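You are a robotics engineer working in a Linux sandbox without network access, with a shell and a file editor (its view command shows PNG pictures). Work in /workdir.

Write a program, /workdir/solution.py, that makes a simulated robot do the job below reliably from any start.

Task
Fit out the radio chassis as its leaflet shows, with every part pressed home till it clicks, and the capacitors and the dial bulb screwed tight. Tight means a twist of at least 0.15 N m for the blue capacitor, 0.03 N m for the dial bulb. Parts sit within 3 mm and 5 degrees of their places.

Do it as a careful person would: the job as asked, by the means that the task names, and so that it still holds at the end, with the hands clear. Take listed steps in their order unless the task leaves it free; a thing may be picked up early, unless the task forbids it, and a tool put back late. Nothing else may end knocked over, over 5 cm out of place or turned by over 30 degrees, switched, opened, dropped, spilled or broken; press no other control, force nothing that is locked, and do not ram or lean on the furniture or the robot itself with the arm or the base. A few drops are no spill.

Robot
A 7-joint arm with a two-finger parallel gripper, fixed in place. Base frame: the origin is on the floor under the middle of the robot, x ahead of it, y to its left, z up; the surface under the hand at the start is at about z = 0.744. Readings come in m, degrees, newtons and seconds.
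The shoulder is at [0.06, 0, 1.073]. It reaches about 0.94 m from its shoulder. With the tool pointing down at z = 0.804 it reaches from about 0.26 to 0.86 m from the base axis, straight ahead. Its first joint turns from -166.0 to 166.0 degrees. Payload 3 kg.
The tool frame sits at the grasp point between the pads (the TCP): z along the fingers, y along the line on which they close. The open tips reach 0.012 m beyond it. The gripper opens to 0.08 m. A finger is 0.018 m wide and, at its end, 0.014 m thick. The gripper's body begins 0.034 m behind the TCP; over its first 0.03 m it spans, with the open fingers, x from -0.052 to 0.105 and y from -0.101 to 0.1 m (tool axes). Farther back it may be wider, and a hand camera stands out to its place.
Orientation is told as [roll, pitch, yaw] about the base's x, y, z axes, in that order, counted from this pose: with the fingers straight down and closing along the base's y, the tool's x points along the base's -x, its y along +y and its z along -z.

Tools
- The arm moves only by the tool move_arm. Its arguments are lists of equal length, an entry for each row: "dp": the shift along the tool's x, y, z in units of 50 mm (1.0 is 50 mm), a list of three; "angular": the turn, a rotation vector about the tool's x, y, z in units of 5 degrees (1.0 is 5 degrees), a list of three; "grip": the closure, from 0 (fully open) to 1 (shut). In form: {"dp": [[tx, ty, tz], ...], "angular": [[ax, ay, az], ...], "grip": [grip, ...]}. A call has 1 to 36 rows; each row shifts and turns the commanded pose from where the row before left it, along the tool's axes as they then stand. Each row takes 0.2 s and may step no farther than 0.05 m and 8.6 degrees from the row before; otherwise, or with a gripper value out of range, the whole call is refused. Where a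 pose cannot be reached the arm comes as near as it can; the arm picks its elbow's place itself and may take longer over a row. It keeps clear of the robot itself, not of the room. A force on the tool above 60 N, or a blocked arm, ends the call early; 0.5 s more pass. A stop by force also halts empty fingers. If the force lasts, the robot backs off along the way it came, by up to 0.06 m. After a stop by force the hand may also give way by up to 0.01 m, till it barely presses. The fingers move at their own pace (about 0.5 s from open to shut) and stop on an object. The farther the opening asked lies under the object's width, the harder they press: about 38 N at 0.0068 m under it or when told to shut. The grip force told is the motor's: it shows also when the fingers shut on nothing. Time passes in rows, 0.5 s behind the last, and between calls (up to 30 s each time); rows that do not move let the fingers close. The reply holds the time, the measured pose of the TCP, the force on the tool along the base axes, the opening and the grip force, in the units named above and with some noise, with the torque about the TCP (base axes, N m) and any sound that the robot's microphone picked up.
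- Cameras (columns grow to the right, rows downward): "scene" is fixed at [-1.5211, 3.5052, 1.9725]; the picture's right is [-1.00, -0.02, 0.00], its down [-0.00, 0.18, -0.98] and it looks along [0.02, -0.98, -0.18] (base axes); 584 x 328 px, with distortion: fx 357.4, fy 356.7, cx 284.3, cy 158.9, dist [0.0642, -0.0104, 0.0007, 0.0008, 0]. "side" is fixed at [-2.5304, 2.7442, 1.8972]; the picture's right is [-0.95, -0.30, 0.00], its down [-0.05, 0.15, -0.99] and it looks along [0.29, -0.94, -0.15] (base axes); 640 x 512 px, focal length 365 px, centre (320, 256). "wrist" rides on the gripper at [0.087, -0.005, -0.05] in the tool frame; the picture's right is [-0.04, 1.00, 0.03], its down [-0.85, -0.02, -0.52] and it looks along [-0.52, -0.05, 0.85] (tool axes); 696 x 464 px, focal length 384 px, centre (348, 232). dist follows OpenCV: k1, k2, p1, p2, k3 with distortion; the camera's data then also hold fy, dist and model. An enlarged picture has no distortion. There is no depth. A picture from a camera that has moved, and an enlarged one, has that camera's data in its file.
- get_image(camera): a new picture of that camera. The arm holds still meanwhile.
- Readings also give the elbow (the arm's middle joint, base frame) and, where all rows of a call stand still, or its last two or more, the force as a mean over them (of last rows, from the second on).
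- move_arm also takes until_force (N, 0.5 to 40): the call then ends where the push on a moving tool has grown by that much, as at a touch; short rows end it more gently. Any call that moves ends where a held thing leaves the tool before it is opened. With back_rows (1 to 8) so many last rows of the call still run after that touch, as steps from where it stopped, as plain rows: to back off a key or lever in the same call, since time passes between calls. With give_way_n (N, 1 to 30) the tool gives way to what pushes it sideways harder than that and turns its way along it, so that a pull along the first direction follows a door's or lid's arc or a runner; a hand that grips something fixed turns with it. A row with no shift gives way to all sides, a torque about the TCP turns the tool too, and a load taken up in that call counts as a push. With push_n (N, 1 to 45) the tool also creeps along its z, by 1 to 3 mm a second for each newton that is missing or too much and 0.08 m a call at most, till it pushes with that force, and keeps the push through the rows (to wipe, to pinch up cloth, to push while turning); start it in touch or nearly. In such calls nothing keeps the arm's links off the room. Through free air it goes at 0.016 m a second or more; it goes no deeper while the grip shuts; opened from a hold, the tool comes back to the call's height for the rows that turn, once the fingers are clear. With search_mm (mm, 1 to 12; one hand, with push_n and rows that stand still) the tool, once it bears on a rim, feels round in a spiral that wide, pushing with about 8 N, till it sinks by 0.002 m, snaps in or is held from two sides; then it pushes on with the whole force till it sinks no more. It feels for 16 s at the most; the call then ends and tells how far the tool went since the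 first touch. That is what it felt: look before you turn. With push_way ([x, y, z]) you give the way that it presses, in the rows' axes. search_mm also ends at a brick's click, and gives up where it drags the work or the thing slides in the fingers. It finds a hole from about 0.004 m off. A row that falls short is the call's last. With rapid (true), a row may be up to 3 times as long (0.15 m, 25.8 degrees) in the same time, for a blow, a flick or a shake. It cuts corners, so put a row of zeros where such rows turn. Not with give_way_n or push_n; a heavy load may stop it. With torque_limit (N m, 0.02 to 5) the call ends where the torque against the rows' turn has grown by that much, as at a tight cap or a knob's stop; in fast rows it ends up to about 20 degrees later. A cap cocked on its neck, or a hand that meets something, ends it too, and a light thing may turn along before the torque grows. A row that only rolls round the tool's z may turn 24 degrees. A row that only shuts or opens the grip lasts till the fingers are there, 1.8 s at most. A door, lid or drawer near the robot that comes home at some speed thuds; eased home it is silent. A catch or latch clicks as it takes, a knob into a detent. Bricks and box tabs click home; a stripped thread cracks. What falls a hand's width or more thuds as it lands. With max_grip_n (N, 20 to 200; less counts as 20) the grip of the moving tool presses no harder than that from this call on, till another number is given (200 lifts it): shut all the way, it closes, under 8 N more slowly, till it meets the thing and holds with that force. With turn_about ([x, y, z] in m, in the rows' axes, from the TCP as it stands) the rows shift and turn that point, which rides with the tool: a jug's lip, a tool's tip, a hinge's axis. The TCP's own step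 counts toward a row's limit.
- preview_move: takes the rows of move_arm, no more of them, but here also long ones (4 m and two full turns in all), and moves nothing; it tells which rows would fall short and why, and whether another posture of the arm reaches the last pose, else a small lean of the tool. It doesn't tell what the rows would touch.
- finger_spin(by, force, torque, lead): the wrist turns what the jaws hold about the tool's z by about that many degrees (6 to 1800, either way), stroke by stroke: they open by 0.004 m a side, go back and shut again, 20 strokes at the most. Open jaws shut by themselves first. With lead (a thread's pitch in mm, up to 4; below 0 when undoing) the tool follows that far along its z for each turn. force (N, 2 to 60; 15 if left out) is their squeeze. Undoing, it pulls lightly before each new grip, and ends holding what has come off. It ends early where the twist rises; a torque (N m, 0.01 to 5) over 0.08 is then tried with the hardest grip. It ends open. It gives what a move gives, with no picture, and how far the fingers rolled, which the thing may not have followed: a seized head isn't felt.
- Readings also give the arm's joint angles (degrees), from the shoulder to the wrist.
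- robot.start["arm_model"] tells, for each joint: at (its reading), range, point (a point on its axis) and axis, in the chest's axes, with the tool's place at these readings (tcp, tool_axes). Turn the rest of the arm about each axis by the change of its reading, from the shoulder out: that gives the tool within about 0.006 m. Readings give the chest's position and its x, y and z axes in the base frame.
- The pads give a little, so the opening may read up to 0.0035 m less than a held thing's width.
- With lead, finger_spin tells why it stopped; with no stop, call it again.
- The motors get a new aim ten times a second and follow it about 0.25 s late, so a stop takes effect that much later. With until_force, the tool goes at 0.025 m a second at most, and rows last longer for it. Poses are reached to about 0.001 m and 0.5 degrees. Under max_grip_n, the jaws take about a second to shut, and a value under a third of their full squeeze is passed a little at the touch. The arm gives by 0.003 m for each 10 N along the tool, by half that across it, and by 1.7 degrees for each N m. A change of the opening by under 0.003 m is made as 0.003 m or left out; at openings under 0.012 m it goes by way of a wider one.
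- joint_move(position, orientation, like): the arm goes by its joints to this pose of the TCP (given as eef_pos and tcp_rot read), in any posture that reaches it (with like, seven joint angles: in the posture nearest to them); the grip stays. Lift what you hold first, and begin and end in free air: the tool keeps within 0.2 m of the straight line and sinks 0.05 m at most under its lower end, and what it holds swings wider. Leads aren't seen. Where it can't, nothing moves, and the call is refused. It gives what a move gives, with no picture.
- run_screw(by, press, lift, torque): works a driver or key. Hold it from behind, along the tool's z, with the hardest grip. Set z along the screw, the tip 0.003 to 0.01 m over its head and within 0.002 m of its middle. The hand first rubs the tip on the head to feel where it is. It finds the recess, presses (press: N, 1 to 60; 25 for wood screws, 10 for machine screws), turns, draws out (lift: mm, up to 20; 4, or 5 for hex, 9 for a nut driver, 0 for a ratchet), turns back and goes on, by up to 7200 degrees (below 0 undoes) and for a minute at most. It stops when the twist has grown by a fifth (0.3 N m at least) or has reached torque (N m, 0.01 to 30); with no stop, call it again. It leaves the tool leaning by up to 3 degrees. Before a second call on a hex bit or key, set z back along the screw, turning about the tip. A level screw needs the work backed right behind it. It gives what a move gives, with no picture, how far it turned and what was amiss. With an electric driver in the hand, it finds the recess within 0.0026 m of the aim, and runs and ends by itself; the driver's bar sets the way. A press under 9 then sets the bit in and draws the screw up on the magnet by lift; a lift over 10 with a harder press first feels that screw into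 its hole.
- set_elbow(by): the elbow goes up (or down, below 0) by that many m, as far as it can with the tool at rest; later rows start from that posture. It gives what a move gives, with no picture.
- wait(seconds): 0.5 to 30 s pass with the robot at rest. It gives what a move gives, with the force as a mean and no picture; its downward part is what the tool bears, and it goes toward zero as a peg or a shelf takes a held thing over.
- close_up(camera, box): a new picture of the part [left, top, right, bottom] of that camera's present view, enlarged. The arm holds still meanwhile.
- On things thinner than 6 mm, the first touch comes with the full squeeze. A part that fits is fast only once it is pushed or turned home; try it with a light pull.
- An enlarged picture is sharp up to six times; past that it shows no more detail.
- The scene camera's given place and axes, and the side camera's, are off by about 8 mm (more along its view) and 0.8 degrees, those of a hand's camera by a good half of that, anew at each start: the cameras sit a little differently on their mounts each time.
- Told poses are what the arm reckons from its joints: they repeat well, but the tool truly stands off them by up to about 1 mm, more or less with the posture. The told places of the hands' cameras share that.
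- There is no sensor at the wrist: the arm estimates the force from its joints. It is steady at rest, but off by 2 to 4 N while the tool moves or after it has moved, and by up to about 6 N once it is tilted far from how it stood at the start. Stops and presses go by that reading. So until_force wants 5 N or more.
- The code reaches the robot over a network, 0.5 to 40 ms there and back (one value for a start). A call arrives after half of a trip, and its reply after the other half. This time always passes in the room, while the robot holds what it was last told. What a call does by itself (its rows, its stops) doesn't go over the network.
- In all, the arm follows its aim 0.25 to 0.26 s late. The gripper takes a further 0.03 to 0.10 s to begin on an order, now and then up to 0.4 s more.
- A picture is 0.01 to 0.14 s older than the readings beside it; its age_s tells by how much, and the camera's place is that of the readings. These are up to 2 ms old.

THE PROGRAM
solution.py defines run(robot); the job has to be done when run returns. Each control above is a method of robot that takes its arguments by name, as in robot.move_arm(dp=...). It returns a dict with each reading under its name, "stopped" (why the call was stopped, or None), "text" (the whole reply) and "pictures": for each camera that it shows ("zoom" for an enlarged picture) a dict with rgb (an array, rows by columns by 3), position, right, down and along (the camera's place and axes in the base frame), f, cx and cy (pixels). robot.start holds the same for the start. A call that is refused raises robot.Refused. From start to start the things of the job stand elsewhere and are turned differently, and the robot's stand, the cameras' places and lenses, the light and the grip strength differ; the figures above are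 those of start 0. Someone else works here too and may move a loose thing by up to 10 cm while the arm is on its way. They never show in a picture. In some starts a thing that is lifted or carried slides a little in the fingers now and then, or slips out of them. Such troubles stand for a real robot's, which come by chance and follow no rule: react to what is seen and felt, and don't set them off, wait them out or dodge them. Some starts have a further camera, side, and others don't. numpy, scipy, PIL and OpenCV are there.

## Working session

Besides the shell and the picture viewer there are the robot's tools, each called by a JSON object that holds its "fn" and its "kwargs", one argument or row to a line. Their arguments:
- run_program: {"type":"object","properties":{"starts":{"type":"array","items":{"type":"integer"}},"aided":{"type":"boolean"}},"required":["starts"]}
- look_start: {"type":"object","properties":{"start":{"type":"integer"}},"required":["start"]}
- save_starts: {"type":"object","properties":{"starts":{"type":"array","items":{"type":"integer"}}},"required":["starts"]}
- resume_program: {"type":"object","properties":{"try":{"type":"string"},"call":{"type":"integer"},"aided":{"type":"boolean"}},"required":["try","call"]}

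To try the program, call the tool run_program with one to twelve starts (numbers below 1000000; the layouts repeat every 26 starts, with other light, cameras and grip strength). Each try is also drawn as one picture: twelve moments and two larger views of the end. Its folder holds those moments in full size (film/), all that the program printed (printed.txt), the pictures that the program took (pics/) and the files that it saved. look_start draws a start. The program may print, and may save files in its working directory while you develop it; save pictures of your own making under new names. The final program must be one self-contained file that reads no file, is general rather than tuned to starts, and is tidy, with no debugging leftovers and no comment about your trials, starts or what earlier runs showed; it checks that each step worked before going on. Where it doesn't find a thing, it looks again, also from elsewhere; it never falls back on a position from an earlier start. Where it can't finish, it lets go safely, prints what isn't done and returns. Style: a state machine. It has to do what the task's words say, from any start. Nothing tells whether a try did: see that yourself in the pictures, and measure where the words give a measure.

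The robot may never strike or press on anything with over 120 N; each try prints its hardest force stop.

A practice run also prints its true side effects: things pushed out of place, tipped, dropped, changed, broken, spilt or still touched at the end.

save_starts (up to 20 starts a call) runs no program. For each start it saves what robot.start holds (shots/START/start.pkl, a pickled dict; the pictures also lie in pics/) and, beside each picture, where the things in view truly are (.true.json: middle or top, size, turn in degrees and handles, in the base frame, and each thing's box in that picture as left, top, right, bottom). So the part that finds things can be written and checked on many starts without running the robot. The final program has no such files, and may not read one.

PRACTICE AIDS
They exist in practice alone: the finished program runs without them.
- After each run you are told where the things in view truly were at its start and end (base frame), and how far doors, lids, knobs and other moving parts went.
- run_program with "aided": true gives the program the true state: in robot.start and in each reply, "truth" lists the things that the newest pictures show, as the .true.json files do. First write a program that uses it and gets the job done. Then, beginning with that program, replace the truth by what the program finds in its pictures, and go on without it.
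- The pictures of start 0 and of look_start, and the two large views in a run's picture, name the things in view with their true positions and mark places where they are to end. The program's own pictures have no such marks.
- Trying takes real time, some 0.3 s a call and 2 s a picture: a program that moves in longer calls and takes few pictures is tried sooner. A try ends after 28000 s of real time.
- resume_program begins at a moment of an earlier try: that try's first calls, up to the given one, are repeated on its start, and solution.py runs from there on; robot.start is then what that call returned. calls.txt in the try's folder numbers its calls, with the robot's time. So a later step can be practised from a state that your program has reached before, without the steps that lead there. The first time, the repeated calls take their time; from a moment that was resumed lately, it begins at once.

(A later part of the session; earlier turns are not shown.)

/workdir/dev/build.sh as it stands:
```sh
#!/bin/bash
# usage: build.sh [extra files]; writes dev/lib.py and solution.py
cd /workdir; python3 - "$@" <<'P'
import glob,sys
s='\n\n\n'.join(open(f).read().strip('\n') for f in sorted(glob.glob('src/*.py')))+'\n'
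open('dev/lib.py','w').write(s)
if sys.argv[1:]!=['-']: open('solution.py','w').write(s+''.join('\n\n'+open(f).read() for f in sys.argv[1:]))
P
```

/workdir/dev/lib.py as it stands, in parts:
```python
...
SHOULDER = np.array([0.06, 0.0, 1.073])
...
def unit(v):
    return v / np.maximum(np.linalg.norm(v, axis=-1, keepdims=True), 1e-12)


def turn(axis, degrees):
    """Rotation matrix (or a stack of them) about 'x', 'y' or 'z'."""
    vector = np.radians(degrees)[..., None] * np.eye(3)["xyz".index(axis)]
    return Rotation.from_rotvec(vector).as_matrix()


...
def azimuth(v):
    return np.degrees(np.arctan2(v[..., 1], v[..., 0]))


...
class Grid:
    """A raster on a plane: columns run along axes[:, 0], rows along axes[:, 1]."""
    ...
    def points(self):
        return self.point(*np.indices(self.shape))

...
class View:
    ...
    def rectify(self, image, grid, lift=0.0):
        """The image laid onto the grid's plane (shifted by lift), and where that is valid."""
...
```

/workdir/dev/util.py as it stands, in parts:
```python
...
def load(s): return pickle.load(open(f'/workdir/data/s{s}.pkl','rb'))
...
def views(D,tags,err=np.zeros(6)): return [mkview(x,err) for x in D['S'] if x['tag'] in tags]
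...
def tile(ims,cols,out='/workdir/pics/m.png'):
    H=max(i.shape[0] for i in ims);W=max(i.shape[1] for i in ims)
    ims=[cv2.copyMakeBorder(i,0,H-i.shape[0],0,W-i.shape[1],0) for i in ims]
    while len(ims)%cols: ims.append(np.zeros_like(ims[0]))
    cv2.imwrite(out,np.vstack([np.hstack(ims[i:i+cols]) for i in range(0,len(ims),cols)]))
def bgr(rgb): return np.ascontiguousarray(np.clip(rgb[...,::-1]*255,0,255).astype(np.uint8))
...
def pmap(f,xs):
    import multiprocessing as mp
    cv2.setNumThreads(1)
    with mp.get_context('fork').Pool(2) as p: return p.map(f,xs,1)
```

```bash
cd /workdir && cat dev/base.py dev/ph.py
```

```text
import numpy as np, cv2, pickle
from scipy.spatial.transform import Rotation as Rot
R0=np.diag([-1.,1.,-1.])
def rot_of(rpy): return Rot.from_euler('xyz',rpy,degrees=True).as_matrix()@R0
def rpy_of(R): return Rot.from_matrix(R@R0).as_euler('xyz',degrees=True)
def Rz(a): return Rot.from_euler('z',a,degrees=True).as_matrix()
def Ry(a): return Rot.from_euler('y',a,degrees=True).as_matrix()
def Rx(a): return Rot.from_euler('x',a,degrees=True).as_matrix()
class Arm:
    def __init__(s,robot):
        s.r=robot; s.take(robot.start); s.grip=1-robot.start['grip_width']/0.08
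        s.grip=min(1,max(0,s.grip))
        s.cp=s.p.copy(); s.cR=s.R.copy()
    def take(s,d):
        s.last=d; s.p=np.array(d['eef_pos']); s.R=rot_of(d['tcp_rot']); return d
    def go(s,p,R=None,grip=None,step=0.045,astep=8,**kw):
        R=s.cR if R is None else R; p=np.array(p,float)
        if grip is not None: s.grip=grip
        rv=Rot.from_matrix(s.cR.T@R).as_rotvec()
        n=int(max(1,np.ceil(np.linalg.norm(p-s.cp)/step),np.ceil(np.degrees(np.linalg.norm(rv))/astep)))
        dp=[];an=[];Rc=s.cR
        for i in range(n):
            dp.append((Rc.T@(p-s.cp)/n/0.05).tolist()); an.append((np.degrees(rv)/n/5).tolist()); Rc=Rc@Rot.from_rotvec(rv/n).as_matrix()
        for i in range(0,n,36):
            d=s.take(s.r.move_arm(dp=dp[i:i+36],angular=an[i:i+36],grip=[s.grip]*len(dp[i:i+36]),**kw))
        s.cp=p;s.cR=R
        if d['stopped']: s.cp=s.p.copy(); s.cR=s.R.copy()
        return d
def proj(c,P):
    d=np.asarray(P)-c['position']; z=d@c['along']
    return np.stack([c['cx']+c['f']*(d@c['right'])/z, c['cy']+c.get('fy',c['f'])*(d@c['down'])/z],-1)
def zoom(robot,cam,c,P,k=6):
    H,W=c['rgb'].shape[:2]; u,v=proj(c,P); w,h=W/k,H/k
    l=float(np.clip(u-w/2,0,W-w)); t=float(np.clip(v-h/2,0,H-h))
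    return robot.close_up(camera=cam,box=[l,t,l+w,t+h])
class Kin:
    def __init__(s,start):
        m=start['arm_model']; c=np.array(start['chest position'])
        s.q0=np.radians(m['at']); s.lo,s.hi=np.radians(m['range']).T
        s.pt=np.array(m['point'])+c; ax=np.array(m['axis']); s.ax=ax/np.linalg.norm(ax,axis=1)[:,None]
        s.tcp=np.array(m['tcp'])+c; s.R=np.array(m['tool_axes']).T
        s.K=np.array([np.cross(np.eye(3),a) for a in s.ax]); s.KK=s.K@s.K
    def fk(s,q):
        n=len(q); R=np.tile(np.eye(3),(n,1,1)); t=np.zeros((n,3)); P=[];A=[]
        for j in range(7):
            p=R@s.pt[j]+t; P.append(p); A.append(R@s.ax[j])
            d=(q[:,j]-s.q0[j])[:,None,None]
            R=R@(np.eye(3)+np.sin(d)*s.K[j]+(1-np.cos(d))*s.KK[j]); t=p-R@s.pt[j]
        return R@s.tcp+t,R@s.R,np.stack(P,1),np.stack(A,1)
    def solve(s,p,R,q,it=40,pull=0.15):
        q=q.copy(); mid=(s.lo+s.hi)/2; half=(s.hi-s.lo)/2
        for i in range(it):
            t,Rc,P,A=s.fk(q)
            e=np.hstack([p-t,0.3*Rot.from_matrix(R@Rc.transpose(0,2,1)).as_rotvec()])
            J=np.concatenate([np.cross(A,t[:,None]-P),0.3*A],2).transpose(0,2,1)
            u=(q-mid)/half; g=-u**5; g[:,2]-=0.6*q[:,2]; g*=pull*(i<it-6)
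            r=e-(J@g[...,None])[...,0]
            dq=g+(J.transpose(0,2,1)@np.linalg.solve(J@J.transpose(0,2,1)+1e-4*np.eye(6),r[...,None]))[...,0]
            dq/=np.maximum(1,np.abs(dq).max(1)/0.35)[:,None]
            q=np.clip(q+dq,s.lo+0.02,s.hi-0.02)
        return q,np.linalg.norm(e,axis=1)
    def best(s,p,R):
        b=np.arctan2(p[1],p[0]-0.06)
        Q=np.array([[b,0.4,0,1.9,j5,0.9,j7] for j5 in(-1.2,0,1.2) for j7 in(-3,-1.5,0,1.4)])
        q,e=s.solve(np.tile(p,(len(Q),1)),np.tile(R,(len(Q),1,1)),Q)
        u=(2*q-s.lo-s.hi)/(s.hi-s.lo); c=(u**6).sum(1)+0.3*q[:,2]**2+1000*e
        i=np.argmin(c); return q[i],e[i]
def jgo(a,p,R):
    if not hasattr(a,'kin'): a.kin=Kin(a.r.start)
    q,e=a.kin.best(np.array(p,float),R)
    if e>0.002: print('unreachable',p,e); return None
    try: d=a.take(a.r.joint_move(position=list(map(float,p)),orientation=rpy_of(R).tolist(),like=np.degrees(q).tolist()))
    except a.r.Refused as x: print('refused',x); return None
    a.cp=np.array(p,float); a.cR=R; d['like']=np.degrees(q).round(1)
    return d
def mount(start):
    c=start['pictures']['wrist']; R=rot_of(start['tcp_rot'])
    return R.T@(c['position']-start['eef_pos']), R.T@np.stack([c['right'],c['down'],c['along']],1)
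def view(m,target,dist,az,lean=0,roll=0):
    """camera looks at target; picture's down points to azimuth az+roll; view leans by lean toward az"""
    C=Rz(az)@Ry(-lean)@Rz(roll)@np.array([[0,1,0],[1,0,0],[0,0,-1.]])
    R=Rot.from_matrix(C@m[1].T).as_matrix()
    return np.array(target)-dist*C[:,2]-R@m[0],R
def snap(a):
    a.r.wait(seconds=0.5); d=a.r.get_image(camera='wrist'); return d['pictures']['wrist'],d.get('truth')
SC=0.9405; ZT=0.7443; CO=np.array([0.6201,-0.0120,0.7443]); CY=-87.45
def cw(x,y,z): return CO+Rz(CY)@np.array([x,y,z])*SC*1e-3
def hd(a): return np.array([np.cos(np.radians(a)),np.sin(np.radians(a)),0])
UPV=np.array([0,0,1.]); LOG=[]
np.set_printoptions(suppress=True)
def say(tag,d,full=False):
    t=d['text']
    extra=[l for l in t.split('\n') if not any(l.startswith(k) for k in('clock','eef_pos','tcp_rot','ft_force','wrist_torque','grip_width','finger_force','joint angles',"elbow","chest","joints allow"))]
    print(tag,np.round(d['eef_pos'],4),np.round(d['tcp_rot'],1),'F',d['ft_force'],'T',d['wrist_torque'],'w',d['grip_width'],d['finger_force'],'|',d['stopped'],'|',' / '.join(extra)[:600])
def pic(a,tag):
    d=a.r.wait(seconds=0.5); g=a.r.get_image(camera='wrist')
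    LOG.append(dict(tag=tag,pic=g['pictures']['wrist'],p=d['eef_pos'],rpy=d['tcp_rot'],w=d['grip_width'],truth=g.get('truth')))
    pickle.dump(LOG,open('log.pkl','wb'))
    for t in g.get('truth') or []:
        if np.linalg.norm(np.array(t['centre'])-d['eef_pos'])<0.09 and 'chassis' not in t['name']: print('   ',tag,t['name'],t['centre'],t['tilt'],t['yaw'],t['foot_top_z'])
def gr(w): return float(np.clip(1-w/0.08,0,1))
def pick(a,c,az,L,dia,h,th=45,flip=False,**kw):
    R=Rz(az)@Ry(th)@R0
    if flip: R=R@Rz(180)
    p=np.array(c)+hd(az)*(h-L/2)*SC*1e-3; p[2]=max(p[2],ZT+0.0165); off=p[2]-c[2]
    a.go(a.cp,grip=gr(dia*1e-3+0.016))
    jgo(a,p+0.16*UPV,R); a.go(p+0.02*UPV); say('down',a.go(p,step=0.004,until_force=6))
    say('close',a.go(p,grip=1,**kw)); say('lift',a.go(p+0.16*UPV,step=0.03)); pic(a,'held')
    return off
def stand(a,spot,az,dia,h,off,th=45,h2=None):
    R=Rz(az)@Ry(th-90)@R0; p=np.array(spot)+UPV*h*SC*1e-3-hd(az)*off
    jgo(a,p+0.12*UPV,R); a.go(p+0.01*UPV); pic(a,'over'); say('set',a.go(p-0.004*UPV,step=0.002,until_force=5))
    say('open',a.go(a.cp,grip=gr(dia*1e-3+0.016))); pic(a,'stood')
    p=np.array(spot)+UPV*(h2 or h)*SC*1e-3
    a.go(p,Rz(az)@R0); pic(a,'top'); say('close',a.go(p,grip=1))
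def carry(a,to,yaw,h):
    a.go(a.cp+0.16*UPV,step=0.03)
    p=to+UPV*h*SC*1e-3
    jgo(a,p+0.09*UPV,Rz(yaw)@R0); a.go(p+0.004*UPV); pic(a,'hover')
def leave(a,dia):
    a.go(a.cp,grip=gr(dia*1e-3+0.016)); a.go(a.cp+0.04*UPV); pic(a,'left'); a.go(a.cp+0.1*UPV)
def still(a,n,**kw):
    d=a.take(a.r.move_arm(dp=[[0,0,0]]*n,angular=[[0,0,0]]*n,grip=[a.grip]*n,**kw)); a.cp=a.p.copy(); a.cR=a.R.copy(); return d
def best2(s,p,R,q0):
    b=np.arctan2(p[1],p[0]-0.06)
    Q=np.array([[b,0.4,0,1.9,j5,0.9,j7] for j5 in(-1.2,0,1.2) for j7 in(-3,-1.5,0,1.4)]+[q0])
    q,e=s.solve(np.tile(p,(len(Q),1)),np.tile(R,(len(Q),1,1)),Q)
    u=(2*q-s.lo-s.hi)/(s.hi-s.lo); c=(u**6).sum(1)+0.3*q[:,2]**2+1000*e+0.05*np.abs(q-q0).sum(1)
    i=np.argmin(c); return q[i],c[i]
def jgo(a,p,R):
    if not hasattr(a,'kin'): a.kin=Kin(a.r.start)
    q0=np.radians(a.last['joint angles']); q,c=best2(a.kin,np.array(p,float),R,q0)
    assert c<4,(p,c)
    n=int(np.ceil(np.abs(q-q0).max()/0.8))
    for i in range(1,n+1):
        qi=q0+(q-q0)*i/n; t,Ri,_,_=a.kin.fk(qi[None]); t,Ri=(t[0],Ri[0]) if i<n else (p,R)
        t0=a.last['clock']
        d=a.take(a.r.joint_move(position=list(map(float,t)),orientation=rpy_of(Ri).tolist(),like=np.degrees(qi).tolist()))
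        assert not d['stopped'],d['text']

    a.cp=np.array(p,float); a.cR=R
    return d
_stand=stand
def stand(a,spot,az,dia,h,off,th=45,h2=None):
    q0=np.radians(a.last['joint angles'])
    az=min((120,150,180,210,240,270),key=lambda z:best2(a.kin,np.array(spot)+0.05*UPV,Rz(z)@Ry(th-90)@R0,q0)[1]+best2(a.kin,np.array(spot)+0.05*UPV,Rz(z)@R0,q0)[1]) if az is None else az
    _stand(a,spot,az,dia,h,off,th,h2)
```

```bash
cd /workdir && cat dev/r1.py dev/t_cal.py dev/t11.py dev/t8.py dev/pr.sh dev/p3.py; ls pics runs shots; python3 - <<'P'
import pickle
D=pickle.load(open('data/s0.pkl','rb'))
print(D.keys()); print([x['tag'] for x in D['S']]); print(D['S'][0].keys())
for t in D['T']: print(t)
print(D['start']['arm_model'])
P
```

```text
import pickle,numpy as np,sys,cv2
sys.path.insert(0,'dev')
from base import *
from scipy.optimize import least_squares
def ba(D):
    S=[x for x in D['S'] if x['tag'] in('cal','grid')]
    sift=cv2.SIFT_create(1500,contrastThreshold=0.02); F=[sift.detectAndCompute(cv2.cvtColor(x['pic']['rgb'],cv2.COLOR_RGB2GRAY),None) for x in S]
    I=[];J=[];U=[];V=[]
    for i in range(len(S)):
        for j in range(i):
            for a,b in cv2.BFMatcher().knnMatch(F[i][1],F[j][1],2):
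                if a.distance<0.6*b.distance: I.append(i);J.append(j);U.append(F[i][0][a.queryIdx].pt);V.append(F[j][0][a.trainIdx].pt)
    I,J,U,V=map(np.array,(I,J,U,V)); c=S[0]['pic']
    C=np.array([np.stack([x['pic'][k] for k in('right','down','along')],1) for x in S]); P=np.array([x['pic']['position'] for x in S])
    def res(x):
        C2=C@Rot.from_rotvec(x[3:6]).as_matrix(); P2=P+C@x[:3]
        def ray(I,U):
            d=np.c_[(U-0.25+0.5-[c['cx'],c['cy']])/(c['f']*(1+x[6])),np.ones(len(U))]; d[:,:2]*=1+x[7]*(d[:,:2]**2).sum(1)[:,None]; d=np.einsum('nij,nj->ni',C2[I],d); return d/np.linalg.norm(d,axis=1)[:,None]
        n=np.cross(ray(I,U),ray(J,V)); return 1000*((P2[I]-P2[J])*n).sum(1)/np.linalg.norm(n,axis=1)
    x=np.zeros(8)
    for fs in(3,1,0.4): x=least_squares(res,x,loss='cauchy',f_scale=fs,x_scale=0.01).x
    print(len(I),np.median(np.abs(res(0*x))).round(2),np.median(np.abs(res(x))).round(2),(x[:3]*1000).round(1),np.degrees(x[3:6]).round(2),x[6:].round(4),c['f'],c.get('dist'))
    return x
if __name__=='__main__':
  for s in (0,1,5,8,13):
    D=pickle.load(open(f'data/s{s}.pkl','rb')); x=ba(D)
    m=mount(D['start']); print('   true mount',(m[0]+m[1]@x[:3]).round(4))
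    if s!=8: continue
    ch=[t for t in D['T'] if t['name']=='radio chassis'][0]; sc=ch['size'][0]/0.32; out=[]
    for k in (0,1):
        c=dict([y for y in D['S'] if y['tag']=='cal'][k]['pic']); C=np.stack([c[k] for k in('right','down','along')],1)
        c['position']=c['position']+C@x[:3]; c['right'],c['down'],c['along']=(C@Rot.from_rotvec(x[3:6]).as_matrix()).T
        X,Y=np.meshgrid(np.arange(-900,900)/5e3,-np.arange(-550,550)/5e3)
        W=np.stack([X,Y,0*X+0.04],-1)*sc@Rz(ch['yaw']).T+[*ch['centre'][:2],ch['foot_top_z'][0]]
        uv=(proj(c,W)-0.5).astype(np.float32); out.append(cv2.remap(c['rgb'][...,::-1],uv[...,0],uv[...,1],cv2.INTER_CUBIC))
    im=np.clip(0.9*out[0]+0.5*out[1],0,255).astype(np.uint8)
    for g in range(0,1800,100): im[:,g]=(0,255,0)
    for g in range(50,1100,100): im[g]=(0,255,0)
    cv2.imwrite('pics/m.png',im)
from util import *
out={}
for s in range(18):
    D=load(s); t=time.time(); ch=tr(D,'radio chassis')[0]
    F=views(D,['find']); res=[]
    for v in F:
        c,sc=spot_chassis(v,ROUGH_TABLE_Z,(0.95,))
        c,_,n=fit_chassis([v],c,RIMS,0.012,[.02,.02,.01,.1,.03]); res.append((c,sc,n))
    txt=[(round(sc,2),n,int(np.linalg.norm(c.origin[:2]-ch['centre'][:2])*1000)) for c,sc,n in res]
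    c=max(res,key=lambda r:r[1])[0]
    c,_,n=fit_chassis(views(D,['over']),c,RIMS,0.02,[.02,.02,.01,.1,.03])
    V=views(D,['cal','grid','over']); e=np.zeros(6)
    c,e,n1=fit_chassis(V,c,RIMS,0.02,[.02,.02,.01,.1,.03],e)
    c,e,n2=fit_chassis(V,c,MARKS,0.003,[.02,.02,.01,.1,.03],e)
    c,e,n3=fit_chassis(V,c,MARKS,0.0015,[.02,.02,.01,.1,.03],e)
    sg,m=fit_chassis.debug
    print(s,n1,n2,n3,len(m),'rms',round(np.median(np.linalg.norm(m,axis=1))*1000,2),((c.origin-[*ch['centre'][:2],ch['foot_top_z'][0]])*1000).round(1),round((c.yaw-ch['yaw']+180)%360-180,1),round(c.scale*320-ch['size'][0]*1000,1),(1000*V[0].tool_axes.T@(V[0].eye-V[0].tool_position)).round(1),round(time.time()-t,1))
    out[s]=(c,e)
pickle.dump(out,open('data/cal.pkl','wb'))
from util import *
cal=pickle.load(open('data/cal.pkl','rb'))
def one(s):
    D=load(s); c,e=cal[s]; V=views(D,['grid','cal'],e); K={n:Kind(n,c.scale) for n in PROFILES}; out=[]
    for t in D['T']:
        if t['name'] not in NAMES: continue
        k=K[NAMES[t['name']]]; p=np.array(t['centre'])
        W=sorted([v for v in V if v.sees(p+0.04*heading(np.arange(0,360,90.))).all()],key=lambda v:-unit(v.eye-p)[2])[:4]
        if len(W)<2: print(s,t['name'],'unseen'); continue
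        if k.name in('fuse','aerial rod'): A=[heading(t['yaw'])]
        elif t['tilt']<20: A=[UP]
        elif t['tilt']>160: A=[-UP]
        elif k.name in('red valve','gold valve','grey valve'): A=[unit(heading(a)+0.07*UP) for a in range(0,360,8)]
        else: A=[heading(t['yaw']),-heading(t['yaw'])]
        moves=np.diag([.003,.003,.002,.02,.02,.1])
        F=sorted([fit_part(W,Part(k,p,a),moves,(0.005,0.002)) for a in A],key=lambda f:-f.score); f=F[0]
        other=max([g.score for g in F if g.axis@f.axis<0],default=0)
        out.append((s,k.name,f.centre,f.axis,f.score,other,p,t['tilt'],t['yaw']))
    return out
R=sum(pmap(one,range(18)),[]); pickle.dump(R,open('data/true_parts.pkl','wb'))
for n in PROFILES:
  for up in (0,1):
    r=[x for x in R if x[1]==n and (abs(x[3][2])>0.7)==up]
    if not r: continue
    d=np.array([x[2]-x[6] for x in r])*1000; sc=np.array([x[4] for x in r]); o=np.array([x[5] for x in r])
    print(f'{n:14s}',up,len(r),'xy',np.percentile(np.hypot(d[:,0],d[:,1]),[50,90,100]).round(1),'z',np.percentile(d[:,2],[0,50,100]).round(1),'score',np.percentile(sc,[0,10,50]).round(2),'margin',np.percentile(sc-o,[0,10,50]).round(2),'tilts',sorted({x[7] for x in r}) if n not in('fuse','aerial rod') else '')
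from util import *
cal=pickle.load(open('data/cal.pkl','rb')); ims=[]
for s in (1,2,3,4,5,7,9,11,13,15,16,17):
    D=load(s); c,e=cal[s]; V=views(D,['over'],e); b=azimuth(c.origin-SHOULDER)
    g=Grid(UP*c.origin[2],turn('z',b-90),(-0.95,0.95),(0.0,1.4),0.004); acc=0;n=0
    for v in V:
        w,m=v.rectify(v.rgb,g); acc=acc+w*m[...,None]; n=n+m
    im=bgr(acc/np.maximum(n,1)[...,None]*1.2)[::-1].copy(); cv2.putText(im,str(s),(5,20),0,0.7,(255,255,255),2); ims.append(im)
tile(ims,4)
print(D['start']['arm_model'])
#!/bin/bash
d=$(ls -d /workdir/runs/* | tail -1); [ -n "$1" ] && d=$1
sed -e 's/joints allow a turn about the tool.s z of: \[[^]]*\]//g; s/the force on the tool changed by as much as was asked; the commanded pose now lies on the row.s line, as far along as the tool got/UF/g; s/\/ stopped in row [0-9]*: UF//' $d/printed.txt | cut -c1-600
def press(a,top,yaw,forces=(10,18,26,34,42)):
    a.go(a.cp+0.03*UPV); a.go(top+0.03*UPV,Rz(yaw)@R0,grip=1); a.go(top+0.017*UPV)
    say('touch',a.go(top+0.005*UPV,step=0.001,until_force=6))
    for f in forces:
        d=still(a,4,push_n=f); say('press%d'%f,d)
        if 'heard' in d['text']: break
    a.go(a.cp+0.03*UPV); pic(a,'pressed'); a.go(a.cp+0.1*UPV)
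def push(a,forces=(10,18,26,34,42)):
    for f in forces:
        d=still(a,4,push_n=f); say('push%d'%f,d)
        if 'heard' in d['text']: break
def run(robot):
    a=Arm(robot); spot=[0.40,-0.22,ZT]
    # fuse
    R=Rz(-85)@Ry(20)@R0; c=np.array([0.664,-0.266,0.772]); o=lambda az: hd(az)*(0.002)+UPV*0.012
    a.go(a.cp,grip=gr(0.024)); p=c+o(-85); jgo(a,p+0.14*UPV,R); a.go(p+0.012*UPV); say('down',a.go(p,step=0.002,until_force=6))
    say('close',a.go(p,grip=1)); say('lift',a.go(p+0.11*UPV,step=0.02)); pic(a,'held')
    p=cw(-118,0,62)+o(CY); jgo(a,p+0.06*UPV,Rz(CY)@Ry(20)@R0); a.go(p+0.012*UPV); pic(a,'hover')
    say('in',a.go(p-0.002*UPV,step=0.001,until_force=6)); pic(a,'in'); a.go(a.cp,grip=gr(0.02)); press(a,cw(-118,0,67),CY)
    # rod
    R=Rz(-85)@R0; c=np.array([0.715,-0.262,0.772]); o=UPV*0.006
    a.go(a.cp,grip=gr(0.024)); p=c+o; jgo(a,p+0.14*UPV,R); a.go(p+0.02*UPV); say('down',a.go(p,step=0.002,until_force=6))
    say('close',a.go(p,grip=1)); say('lift',a.go(p+0.11*UPV,step=0.02)); pic(a,'held')
    p=cw(-105,64,102)+o; jgo(a,p+0.05*UPV,Rz(CY)@R0); a.go(p+0.012*UPV); pic(a,'hover')
    say('in',a.go(p-0.002*UPV,step=0.001,until_force=6)); pic(a,'in'); a.go(a.cp,grip=gr(0.02)); press(a,cw(-105,64,107),CY)
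    # bulb, straight into its socket
    off=pick(a,[0.439,-0.382,0.751],332,34,14,27,th=45)
    stand(a,cw(-55,0,52),90,14,27,off,h2=28); say('push',still(a,4,push_n=5))
    for by in (360,360,720):
        d=a.take(robot.finger_spin(by=by,force=15,torque=0.06,lead=1.5)); say('spin',d); a.cp=a.p.copy(); a.cR=a.R.copy(); pic(a,'spun')
        if d['stopped']: break
    leave(a,14)
    # glass valve standing in the holder
    p=np.array([0.524,0.195,0.752+0.044]); a.go(a.cp,grip=gr(0.036)); jgo(a,p+0.12*UPV,R0); a.go(p+0.03*UPV); say('down',a.go(p,step=0.004,until_force=6)); say('close',a.go(p,grip=1))
    carry(a,cw(128,-64,56),0,46.8); say('in',a.go(a.cp-0.02*UPV,step=0.001,until_force=6)); pic(a,'in'); push(a); leave(a,21)
    # can
    off=pick(a,[0.808,-0.281,0.7597],68,68,33,56,th=20); stand(a,spot,80,33,56,off,th=20)
    carry(a,cw(128,-64,112),0,56); say('in',a.go(a.cp-0.08*UPV,step=0.0025,until_force=6)); pic(a,'in'); push(a); leave(a,33)
    # red valve
    off=pick(a,[0.452,0.067,0.760],278,87,33,48,th=20); stand(a,spot,80,33,48,off,th=20,h2=69)
    carry(a,cw(-12.2,64,58),-90,69); say('in',a.go(a.cp-0.02*UPV,step=0.001,until_force=6)); pic(a,'in'); push(a); leave(a,33)
pics:
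m.png
m2.png
n.png

runs:
002_start1
003_start0
004_start0
005_start0
010_start0
011_start0
012_start0
012_start26
012_start52
013_start0
014_start0
015_start52
016_start0
017_start104
017_start26
017_start52
017_start78
018_start104
018_start26
018_start52

shots:
0
1
10
11
12
13
14
15
16
17
18
19
2
26
27
3
4
5
52
6
7
8
9
dict_keys(['S', 'T', 'start'])
['find', 'find', 'find', 'over', 'over', 'over', 'cal', 'cal', 'cal', 'cal', 'cal', 'cal', 'cal', 'grid', 'grid', 'grid', 'grid', 'grid', 'grid', 'grid', 'grid', 'grid', 'grid', 'grid', 'grid', 'grid', 'grid', 'leaf', 'leafz']
dict_keys(['tag', 'pic', 'p', 'rpy', 'q', 'truth'])
{'name': 'radio chassis', 'centre': [0.62, -0.012, 0.793], 'size': [0.301, 0.188, 0.097], 'yaw': -87.0, 'tilt': 0, 'foot_top_z': [0.744, 0.841]}
{'name': 'gold valve', 'centre': [0.763, 0.106, 0.76], 'size': [0.031, 0.031, 0.082], 'yaw': -32.0, 'tilt': 86, 'foot_top_z': [0.739, 0.78]}
{'name': 'grey valve', 'centre': [0.785, 0.258, 0.76], 'size': [0.031, 0.031, 0.082], 'yaw': -124.0, 'tilt': 86, 'foot_top_z': [0.742, 0.778]}
{'name': 'screening can', 'centre': [0.841, -0.391, 0.76], 'size': [0.031, 0.031, 0.064], 'yaw': -166.0, 'tilt': 90, 'foot_top_z': [0.744, 0.775]}
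{'name': 'screening can', 'centre': [0.796, -0.159, 0.76], 'size': [0.031, 0.031, 0.064], 'yaw': 119.0, 'tilt': 90, 'foot_top_z': [0.744, 0.775]}
{'name': 'screening can', 'centre': [0.808, -0.281, 0.76], 'size': [0.031, 0.031, 0.064], 'yaw': -112.0, 'tilt': 90, 'foot_top_z': [0.744, 0.775]}
{'name': 'blue capacitor', 'centre': [0.595, -0.441, 0.758], 'size': [0.026, 0.026, 0.068], 'yaw': 78.0, 'tilt': 90, 'foot_top_z': [0.744, 0.771]}
{'name': 'blue capacitor', 'centre': [0.468, -0.083, 0.758], 'size': [0.026, 0.026, 0.068], 'yaw': -139.0, 'tilt': 90, 'foot_top_z': [0.744, 0.771]}
{'name': 'dial bulb', 'centre': [0.439, -0.382, 0.751], 'size': [0.013, 0.013, 0.032], 'yaw': 152.0, 'tilt': 90, 'foot_top_z': [0.744, 0.757]}
{'name': 'white fuse', 'centre': [0.664, -0.266, 0.772], 'size': [0.036, 0.009, 0.009], 'yaw': 95.0, 'tilt': 27, 'foot_top_z': [0.765, 0.778]}
{'name': 'black aerial rod', 'centre': [0.715, -0.262, 0.772], 'size': [0.094, 0.009, 0.009], 'yaw': 95.0, 'tilt': 9, 'foot_top_z': [0.766, 0.777]}
{'name': 'parts holder', 'centre': [0.613, -0.27, 0.759], 'size': [0.113, 0.254, 0.029], 'yaw': -85.0, 'tilt': 0, 'foot_top_z': [0.744, 0.774]}
{'name': 'red valve', 'centre': [0.452, 0.067, 0.76], 'size': [0.031, 0.031, 0.082], 'yaw': 167.0, 'tilt': 86, 'foot_top_z': [0.739, 0.78]}
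{'name': 'copper coil', 'centre': [0.76, 0.012, 0.76], 'size': [0.03, 0.03, 0.06], 'yaw': 158.0, 'tilt': 90, 'foot_top_z': [0.744, 0.775]}
{'name': 'small glass valve', 'centre': [0.524, 0.195, 0.78], 'size': [0.02, 0.02, 0.056], 'yaw': 4.0, 'tilt': 0, 'foot_top_z': [0.752, 0.808]}
{'name': 'small glass valve', 'centre': [0.467, 0.314, 0.754], 'size': [0.02, 0.02, 0.056], 'yaw': 96.0, 'tilt': 90, 'foot_top_z': [0.744, 0.764]}
{'name': 'small glass valve', 'centre': [0.542, 0.326, 0.754], 'size': [0.02, 0.02, 0.056], 'yaw': 120.0, 'tilt': 90, 'foot_top_z': [0.744, 0.764]}
{'name': 'copper coil', 'centre': [0.332, 0.068, 0.76], 'size': [0.03, 0.03, 0.06], 'yaw': -97.0, 'tilt': 90, 'foot_top_z': [0.744, 0.775]}
{'name': 'valve holder', 'centre': [0.624, 0.226, 0.752], 'size': [0.113, 0.254, 0.015], 'yaw': -88.0, 'tilt': 0, 'foot_top_z': [0.744, 0.76]}
{'name': 'radio leaflet', 'centre': [0.93, -0.005, 0.883], 'size': [0.437, 0.201, 0.276], 'yaw': -85.0, 'tilt': 0, 'foot_top_z': [0.744, 1.021]}
{'name': 'star block', 'centre': [0.663, 0.455, 0.756], 'size': [0.041, 0.041, 0.024], 'yaw': -84.0, 'tilt': 0, 'foot_top_z': [0.744, 0.768]}
{'name': 'letter e block', 'centre': [0.472, 0.4, 0.756], 'size': [0.022, 0.037, 0.023], 'yaw': -130.0, 'tilt': 0, 'foot_top_z': [0.744, 0.767]}
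{'name': 'letter l block', 'centre': [0.5, 0.471, 0.756], 'size': [0.022, 0.04, 0.023], 'yaw': -98.0, 'tilt': 0, 'foot_top_z': [0.744, 0.768]}
{'name': 'letter s block', 'centre': [0.575, 0.479, 0.756], 'size': [0.024, 0.037, 0.024], 'yaw': -78.0, 'tilt': 0, 'foot_top_z': [0.745, 0.768]}
{'name': 'letter b block', 'centre': [0.603, 0.363, 0.756], 'size': [0.027, 0.038, 0.023], 'yaw': -95.0, 'tilt': 0, 'foot_top_z': [0.744, 0.767]}
{'name': 'iron type frame', 'centre': [0.555, 0.606, 0.755], 'size': [0.167, 0.149, 0.02], 'yaw': -85.0, 'tilt': 0, 'foot_top_z': [0.744, 0.765]}
{'name': 'red locking wedge', 'centre': [0.669, 0.359, 0.763], 'size': [0.092, 0.02, 0.037], 'yaw': -77.0, 'tilt': 0, 'foot_top_z': [0.745, 0.781]}
{'name': 'spacing bar', 'centre': [0.689, 0.648, 0.753], 'size': [0.138, 0.017, 0.017], 'yaw': -94.0, 'tilt': 0, 'foot_top_z': [0.744, 0.761]}
{'name': 'bookplate leaflet', 'centre': [0.843, 0.622, 0.883], 'size': [0.437, 0.201, 0.276], 'yaw': -96.0, 'tilt': 0, 'foot_top_z': [0.744, 1.021]}
{'at': [4.49, -29.58, -54.3, 136.32, -26.34, 64.52, -33.93], 'range': [[-164.0, 164.0], [-99.0, 99.0], [-164.0, 164.0], [6.0, 174.0], [-164.0, 164.0], [-33.0, 179.0], [-209.0, 119.0]], 'point': [[0.06, 0.0, 0.0], [0.06, 0.0, 0.0], [-0.0955, -0.0122, 0.2748], [-0.0485, -0.0757, 0.2986], [0.2451, -0.3173, 0.2002], [0.2451, -0.3173, 0.2002], [0.3182, -0.3664, 0.0932]], 'axis': [[0.0, 0.0, 1.0], [-0.0782, 0.9969, 0.0], [-0.4921, -0.0386, 0.8697], [0.6584, 0.6371, 0.4008], [0.7492, -0.5037, -0.43], [0.5581, 0.8298, 0.0003], [0.0003, 0.0001, -1.0]], 'slides': [False, False, False, False, False, False, False], 'tcp': [0.3182, -0.3664, -0.0068], 'tool_axes': [[-1.0, -0.0001, -0.0003], [-0.0001, 1.0, 0.0001], [0.0003, 0.0001, -1.0]]}
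```

View /workdir/start0/pics/000_wrist.png

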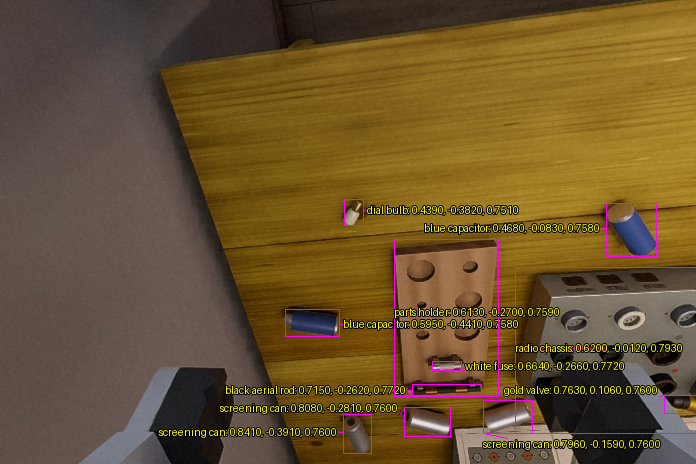

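```bash
cd /workdir && dev/build.sh - && cat > dev/t12.py <<'P'
from util import *
s=int(sys.argv[1]); D=load(s)
ims=[]
for x in D['S']:
    if x['tag'] in sys.argv[2].split(','):
        ims.append(cv2.resize(x['pic']['rgb'][...,::-1],None,fx=.66,fy=.66,interpolation=cv2.INTER_AREA)); print(x['tag'],np.round(x['pic']['position'],2),np.round(x['pic']['along'],2),x['q'])
tile(ims,4)
P
python3 dev/t12.py 9 grid
```

```text
grid [0.24 0.33 1.17] [ 0.  0. -1.] [43.3, -3.6, 4.9, 121.7, 20.1, 94.1, 23.6]
grid [0.31 0.19 1.17] [ 0.  0. -1.] [29.2, -10.9, 1.1, 129.2, 9.8, 98.1, 8.3]
grid [0.37 0.04 1.16] [ 0.  0. -1.] [10.9, -9.6, 0.2, 127.6, -2.1, 99.5, -8.7]
grid [ 0.43 -0.11  1.17] [ 0.  0. -1.] [2.6, -0.2, -8.3, 117.1, -12.2, 98.7, -23.7]
grid [ 0.5  -0.25  1.17] [-0. -0. -1.] [-17.3, 16.0, -1.0, 96.4, -19.6, 99.9, -36.2]
grid [ 0.61 -0.18  1.16] [ 0.08 -0.03 -1.  ] [-18.0, 41.8, -2.8, 54.0, 6.6, 116.8, 1.7]
grid [ 0.55 -0.06  1.16] [ 0.06  0.03 -1.  ] [-0.3, 19.4, -0.1, 89.8, -7.6, 103.7, -20.2]
grid [0.49 0.09 1.16] [ 0.06  0.03 -1.  ] [13.3, 10.9, 0.2, 101.6, 0.0, 101.2, -6.7]
grid [0.43 0.24 1.16] [ 0.06  0.03 -1.  ] [27.3, 9.7, 1.5, 103.5, 8.3, 99.5, 7.6]
grid [0.36 0.38 1.16] [ 0.06  0.03 -1.  ] [41.6, 15.9, 1.7, 95.5, 15.8, 98.3, 21.3]
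grid [0.48 0.44 1.15] [ 0.22  0.1  -0.97] [39.6, 38.3, 1.1, 60.4, 11.5, 101.9, 20.0]
grid [0.54 0.29 1.15] [ 0.22  0.1  -0.97] [29.7, 30.2, -2.5, 73.0, 8.4, 99.6, 6.4]
grid [0.61 0.14 1.15] [ 0.22  0.1  -0.97] [15.1, 31.4, 0.0, 71.0, 2.2, 101.3, -5.6]
grid [ 0.67 -0.    1.15] [ 0.22  0.1  -0.97] [4.8, 44.1, -3.5, 50.0, -0.8, 109.6, -18.9]
```

View /workdir/pics/m.png

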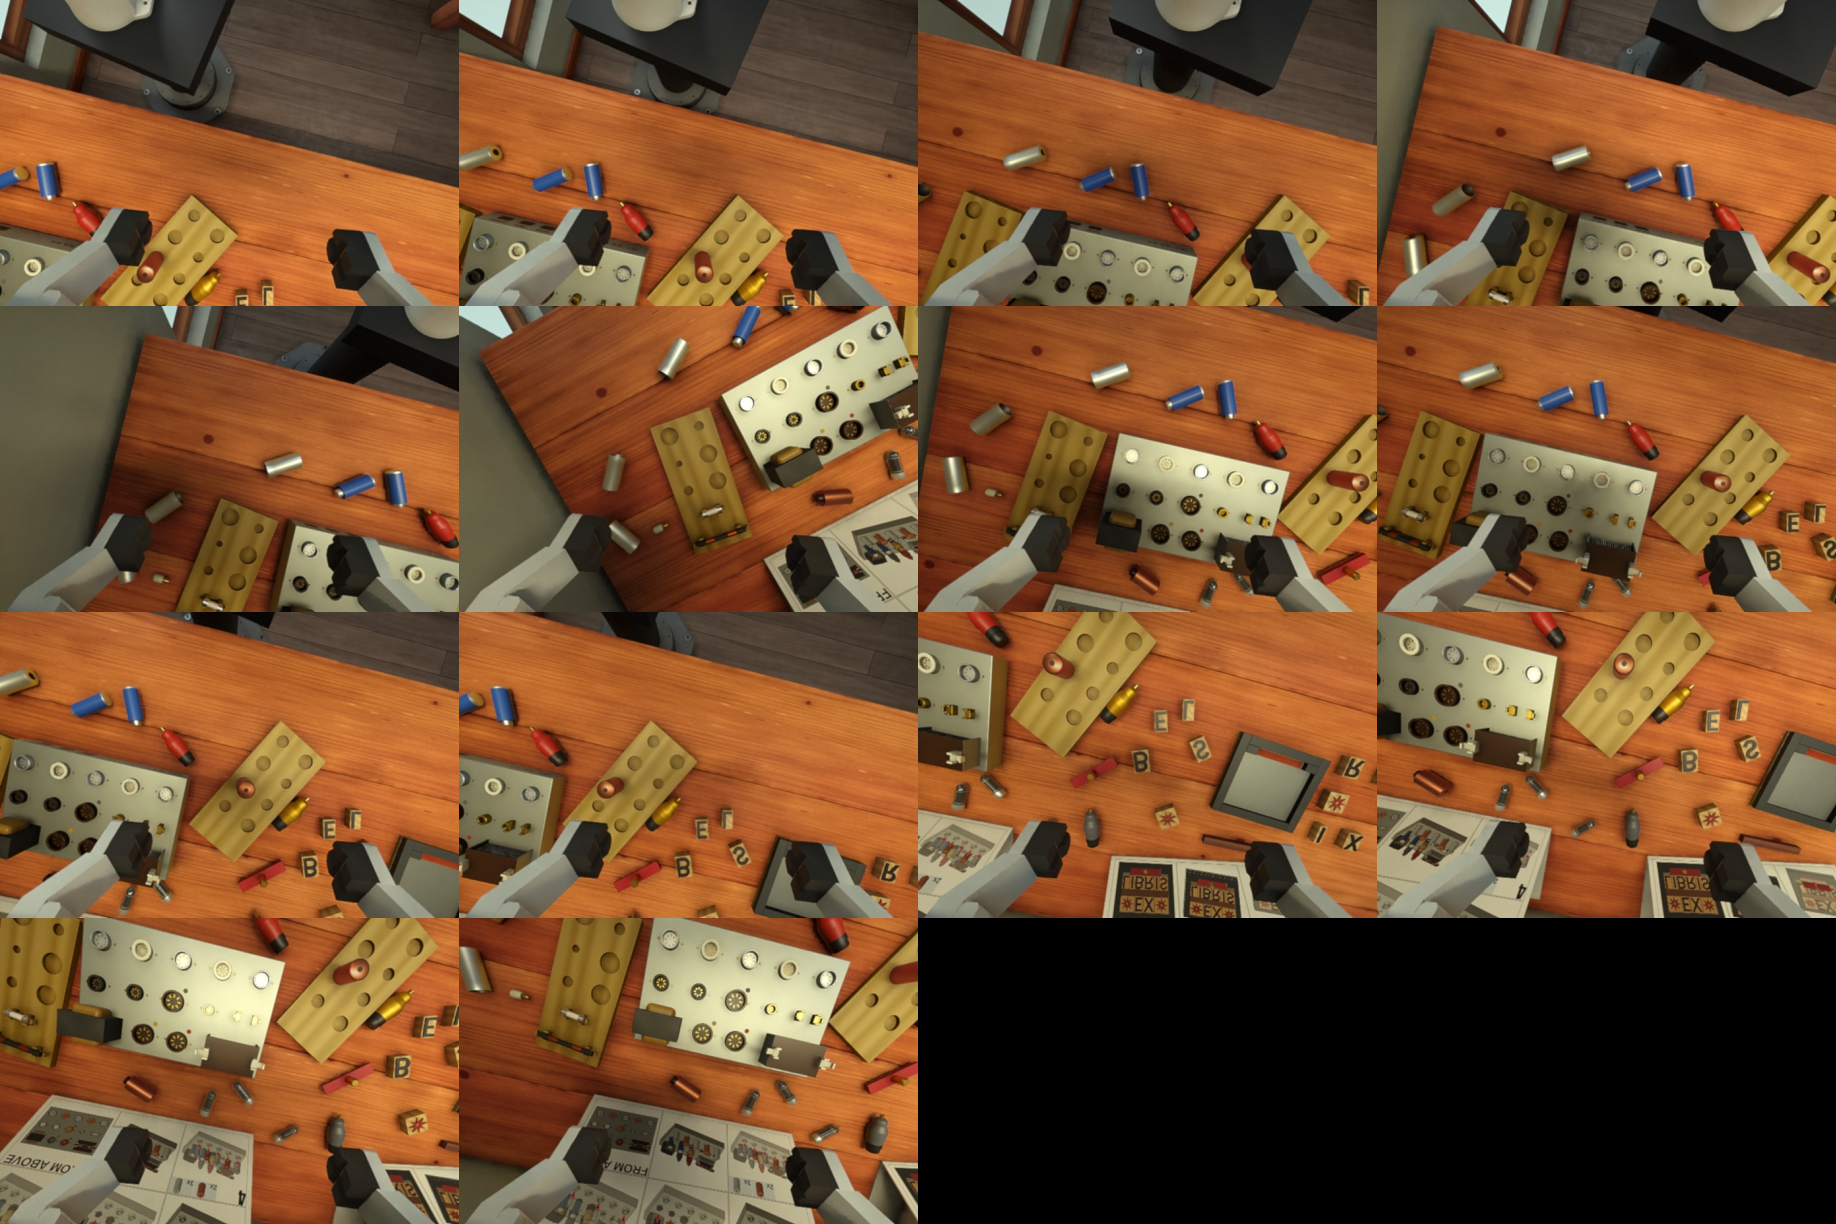

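```bash
cd /workdir && cat > dev/t13.py <<'P'
from util import *
cal=pickle.load(open('data/cal.pkl','rb'))
def sweep(views,grid,levels):
    P=grid.points()
    W=[(unit(v.eye-P)[...,2]**6).astype(np.float32) for v in views]
    imgs=[]
    for v in views:
        px=grid.step*v.f/(v.eye[2]-grid.corner[2])
        d=cv2.GaussianBlur(v.tone,(0,0),0.5*px)-cv2.GaussianBlur(v.tone,(0,0),2*px)
        e=cv2.GaussianBlur((d*d).sum(2),(0,0),2*px)
        imgs.append(d/np.sqrt(e+0.02**2)[...,None])
    C=[]
    for h in levels:
        s0=s1=s2=sw2=0
        for v,im,w in zip(views,imgs,W):
            t,m=v.rectify(im,grid,h); w=w*m; tw=t*w[...,None]
            s0=s0+w; sw2=sw2+w*w; s1=s1+tw; s2=s2+tw*tw
        agree=(s1*s1-s2).sum(2)/(s0*s0-sw2+0.01)
        C.append(cv2.GaussianBlur(agree,(0,0),1.5))
    return np.array(C)
def one(s):
    D=load(s); c,e=cal[s]; V=views(D,['grid','cal'],e); b=azimuth(c.origin-SHOULDER)
    g=Grid(c.origin,turn('z',b-90),(-0.6,0.6),(-0.35,0.35),0.002)
    L=np.arange(0,0.064,0.004); t=time.time()
    C=sweep(V,g,L); C[0]+=0.06; C-=L[:,None,None]*1.0
    H=L[C.argmax(0)]; H=cv2.medianBlur(H.astype(np.float32),5); print(time.time()-t)
    acc=0;n=0;P=g.points()
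    for v in V:
        w,m=v.rectify(v.rgb,g,0.012); m=m*unit(v.eye-P)[...,2]**30; acc=acc+w*m[...,None]; n=n+m
    return [bgr(acc/np.maximum(n,1e-12)[...,None]*1.2)[::-1],cv2.applyColorMap((H/0.06*255).astype(np.uint8),cv2.COLORMAP_TURBO)[::-1]]
tile(sum(pmap(one,[int(a) for a in sys.argv[1:]]),[]),2)
P
python3 dev/t13.py 9 2 7 0
```

```text
2.144679069519043
2.379457950592041
2.8008947372436523
2.675856828689575
```

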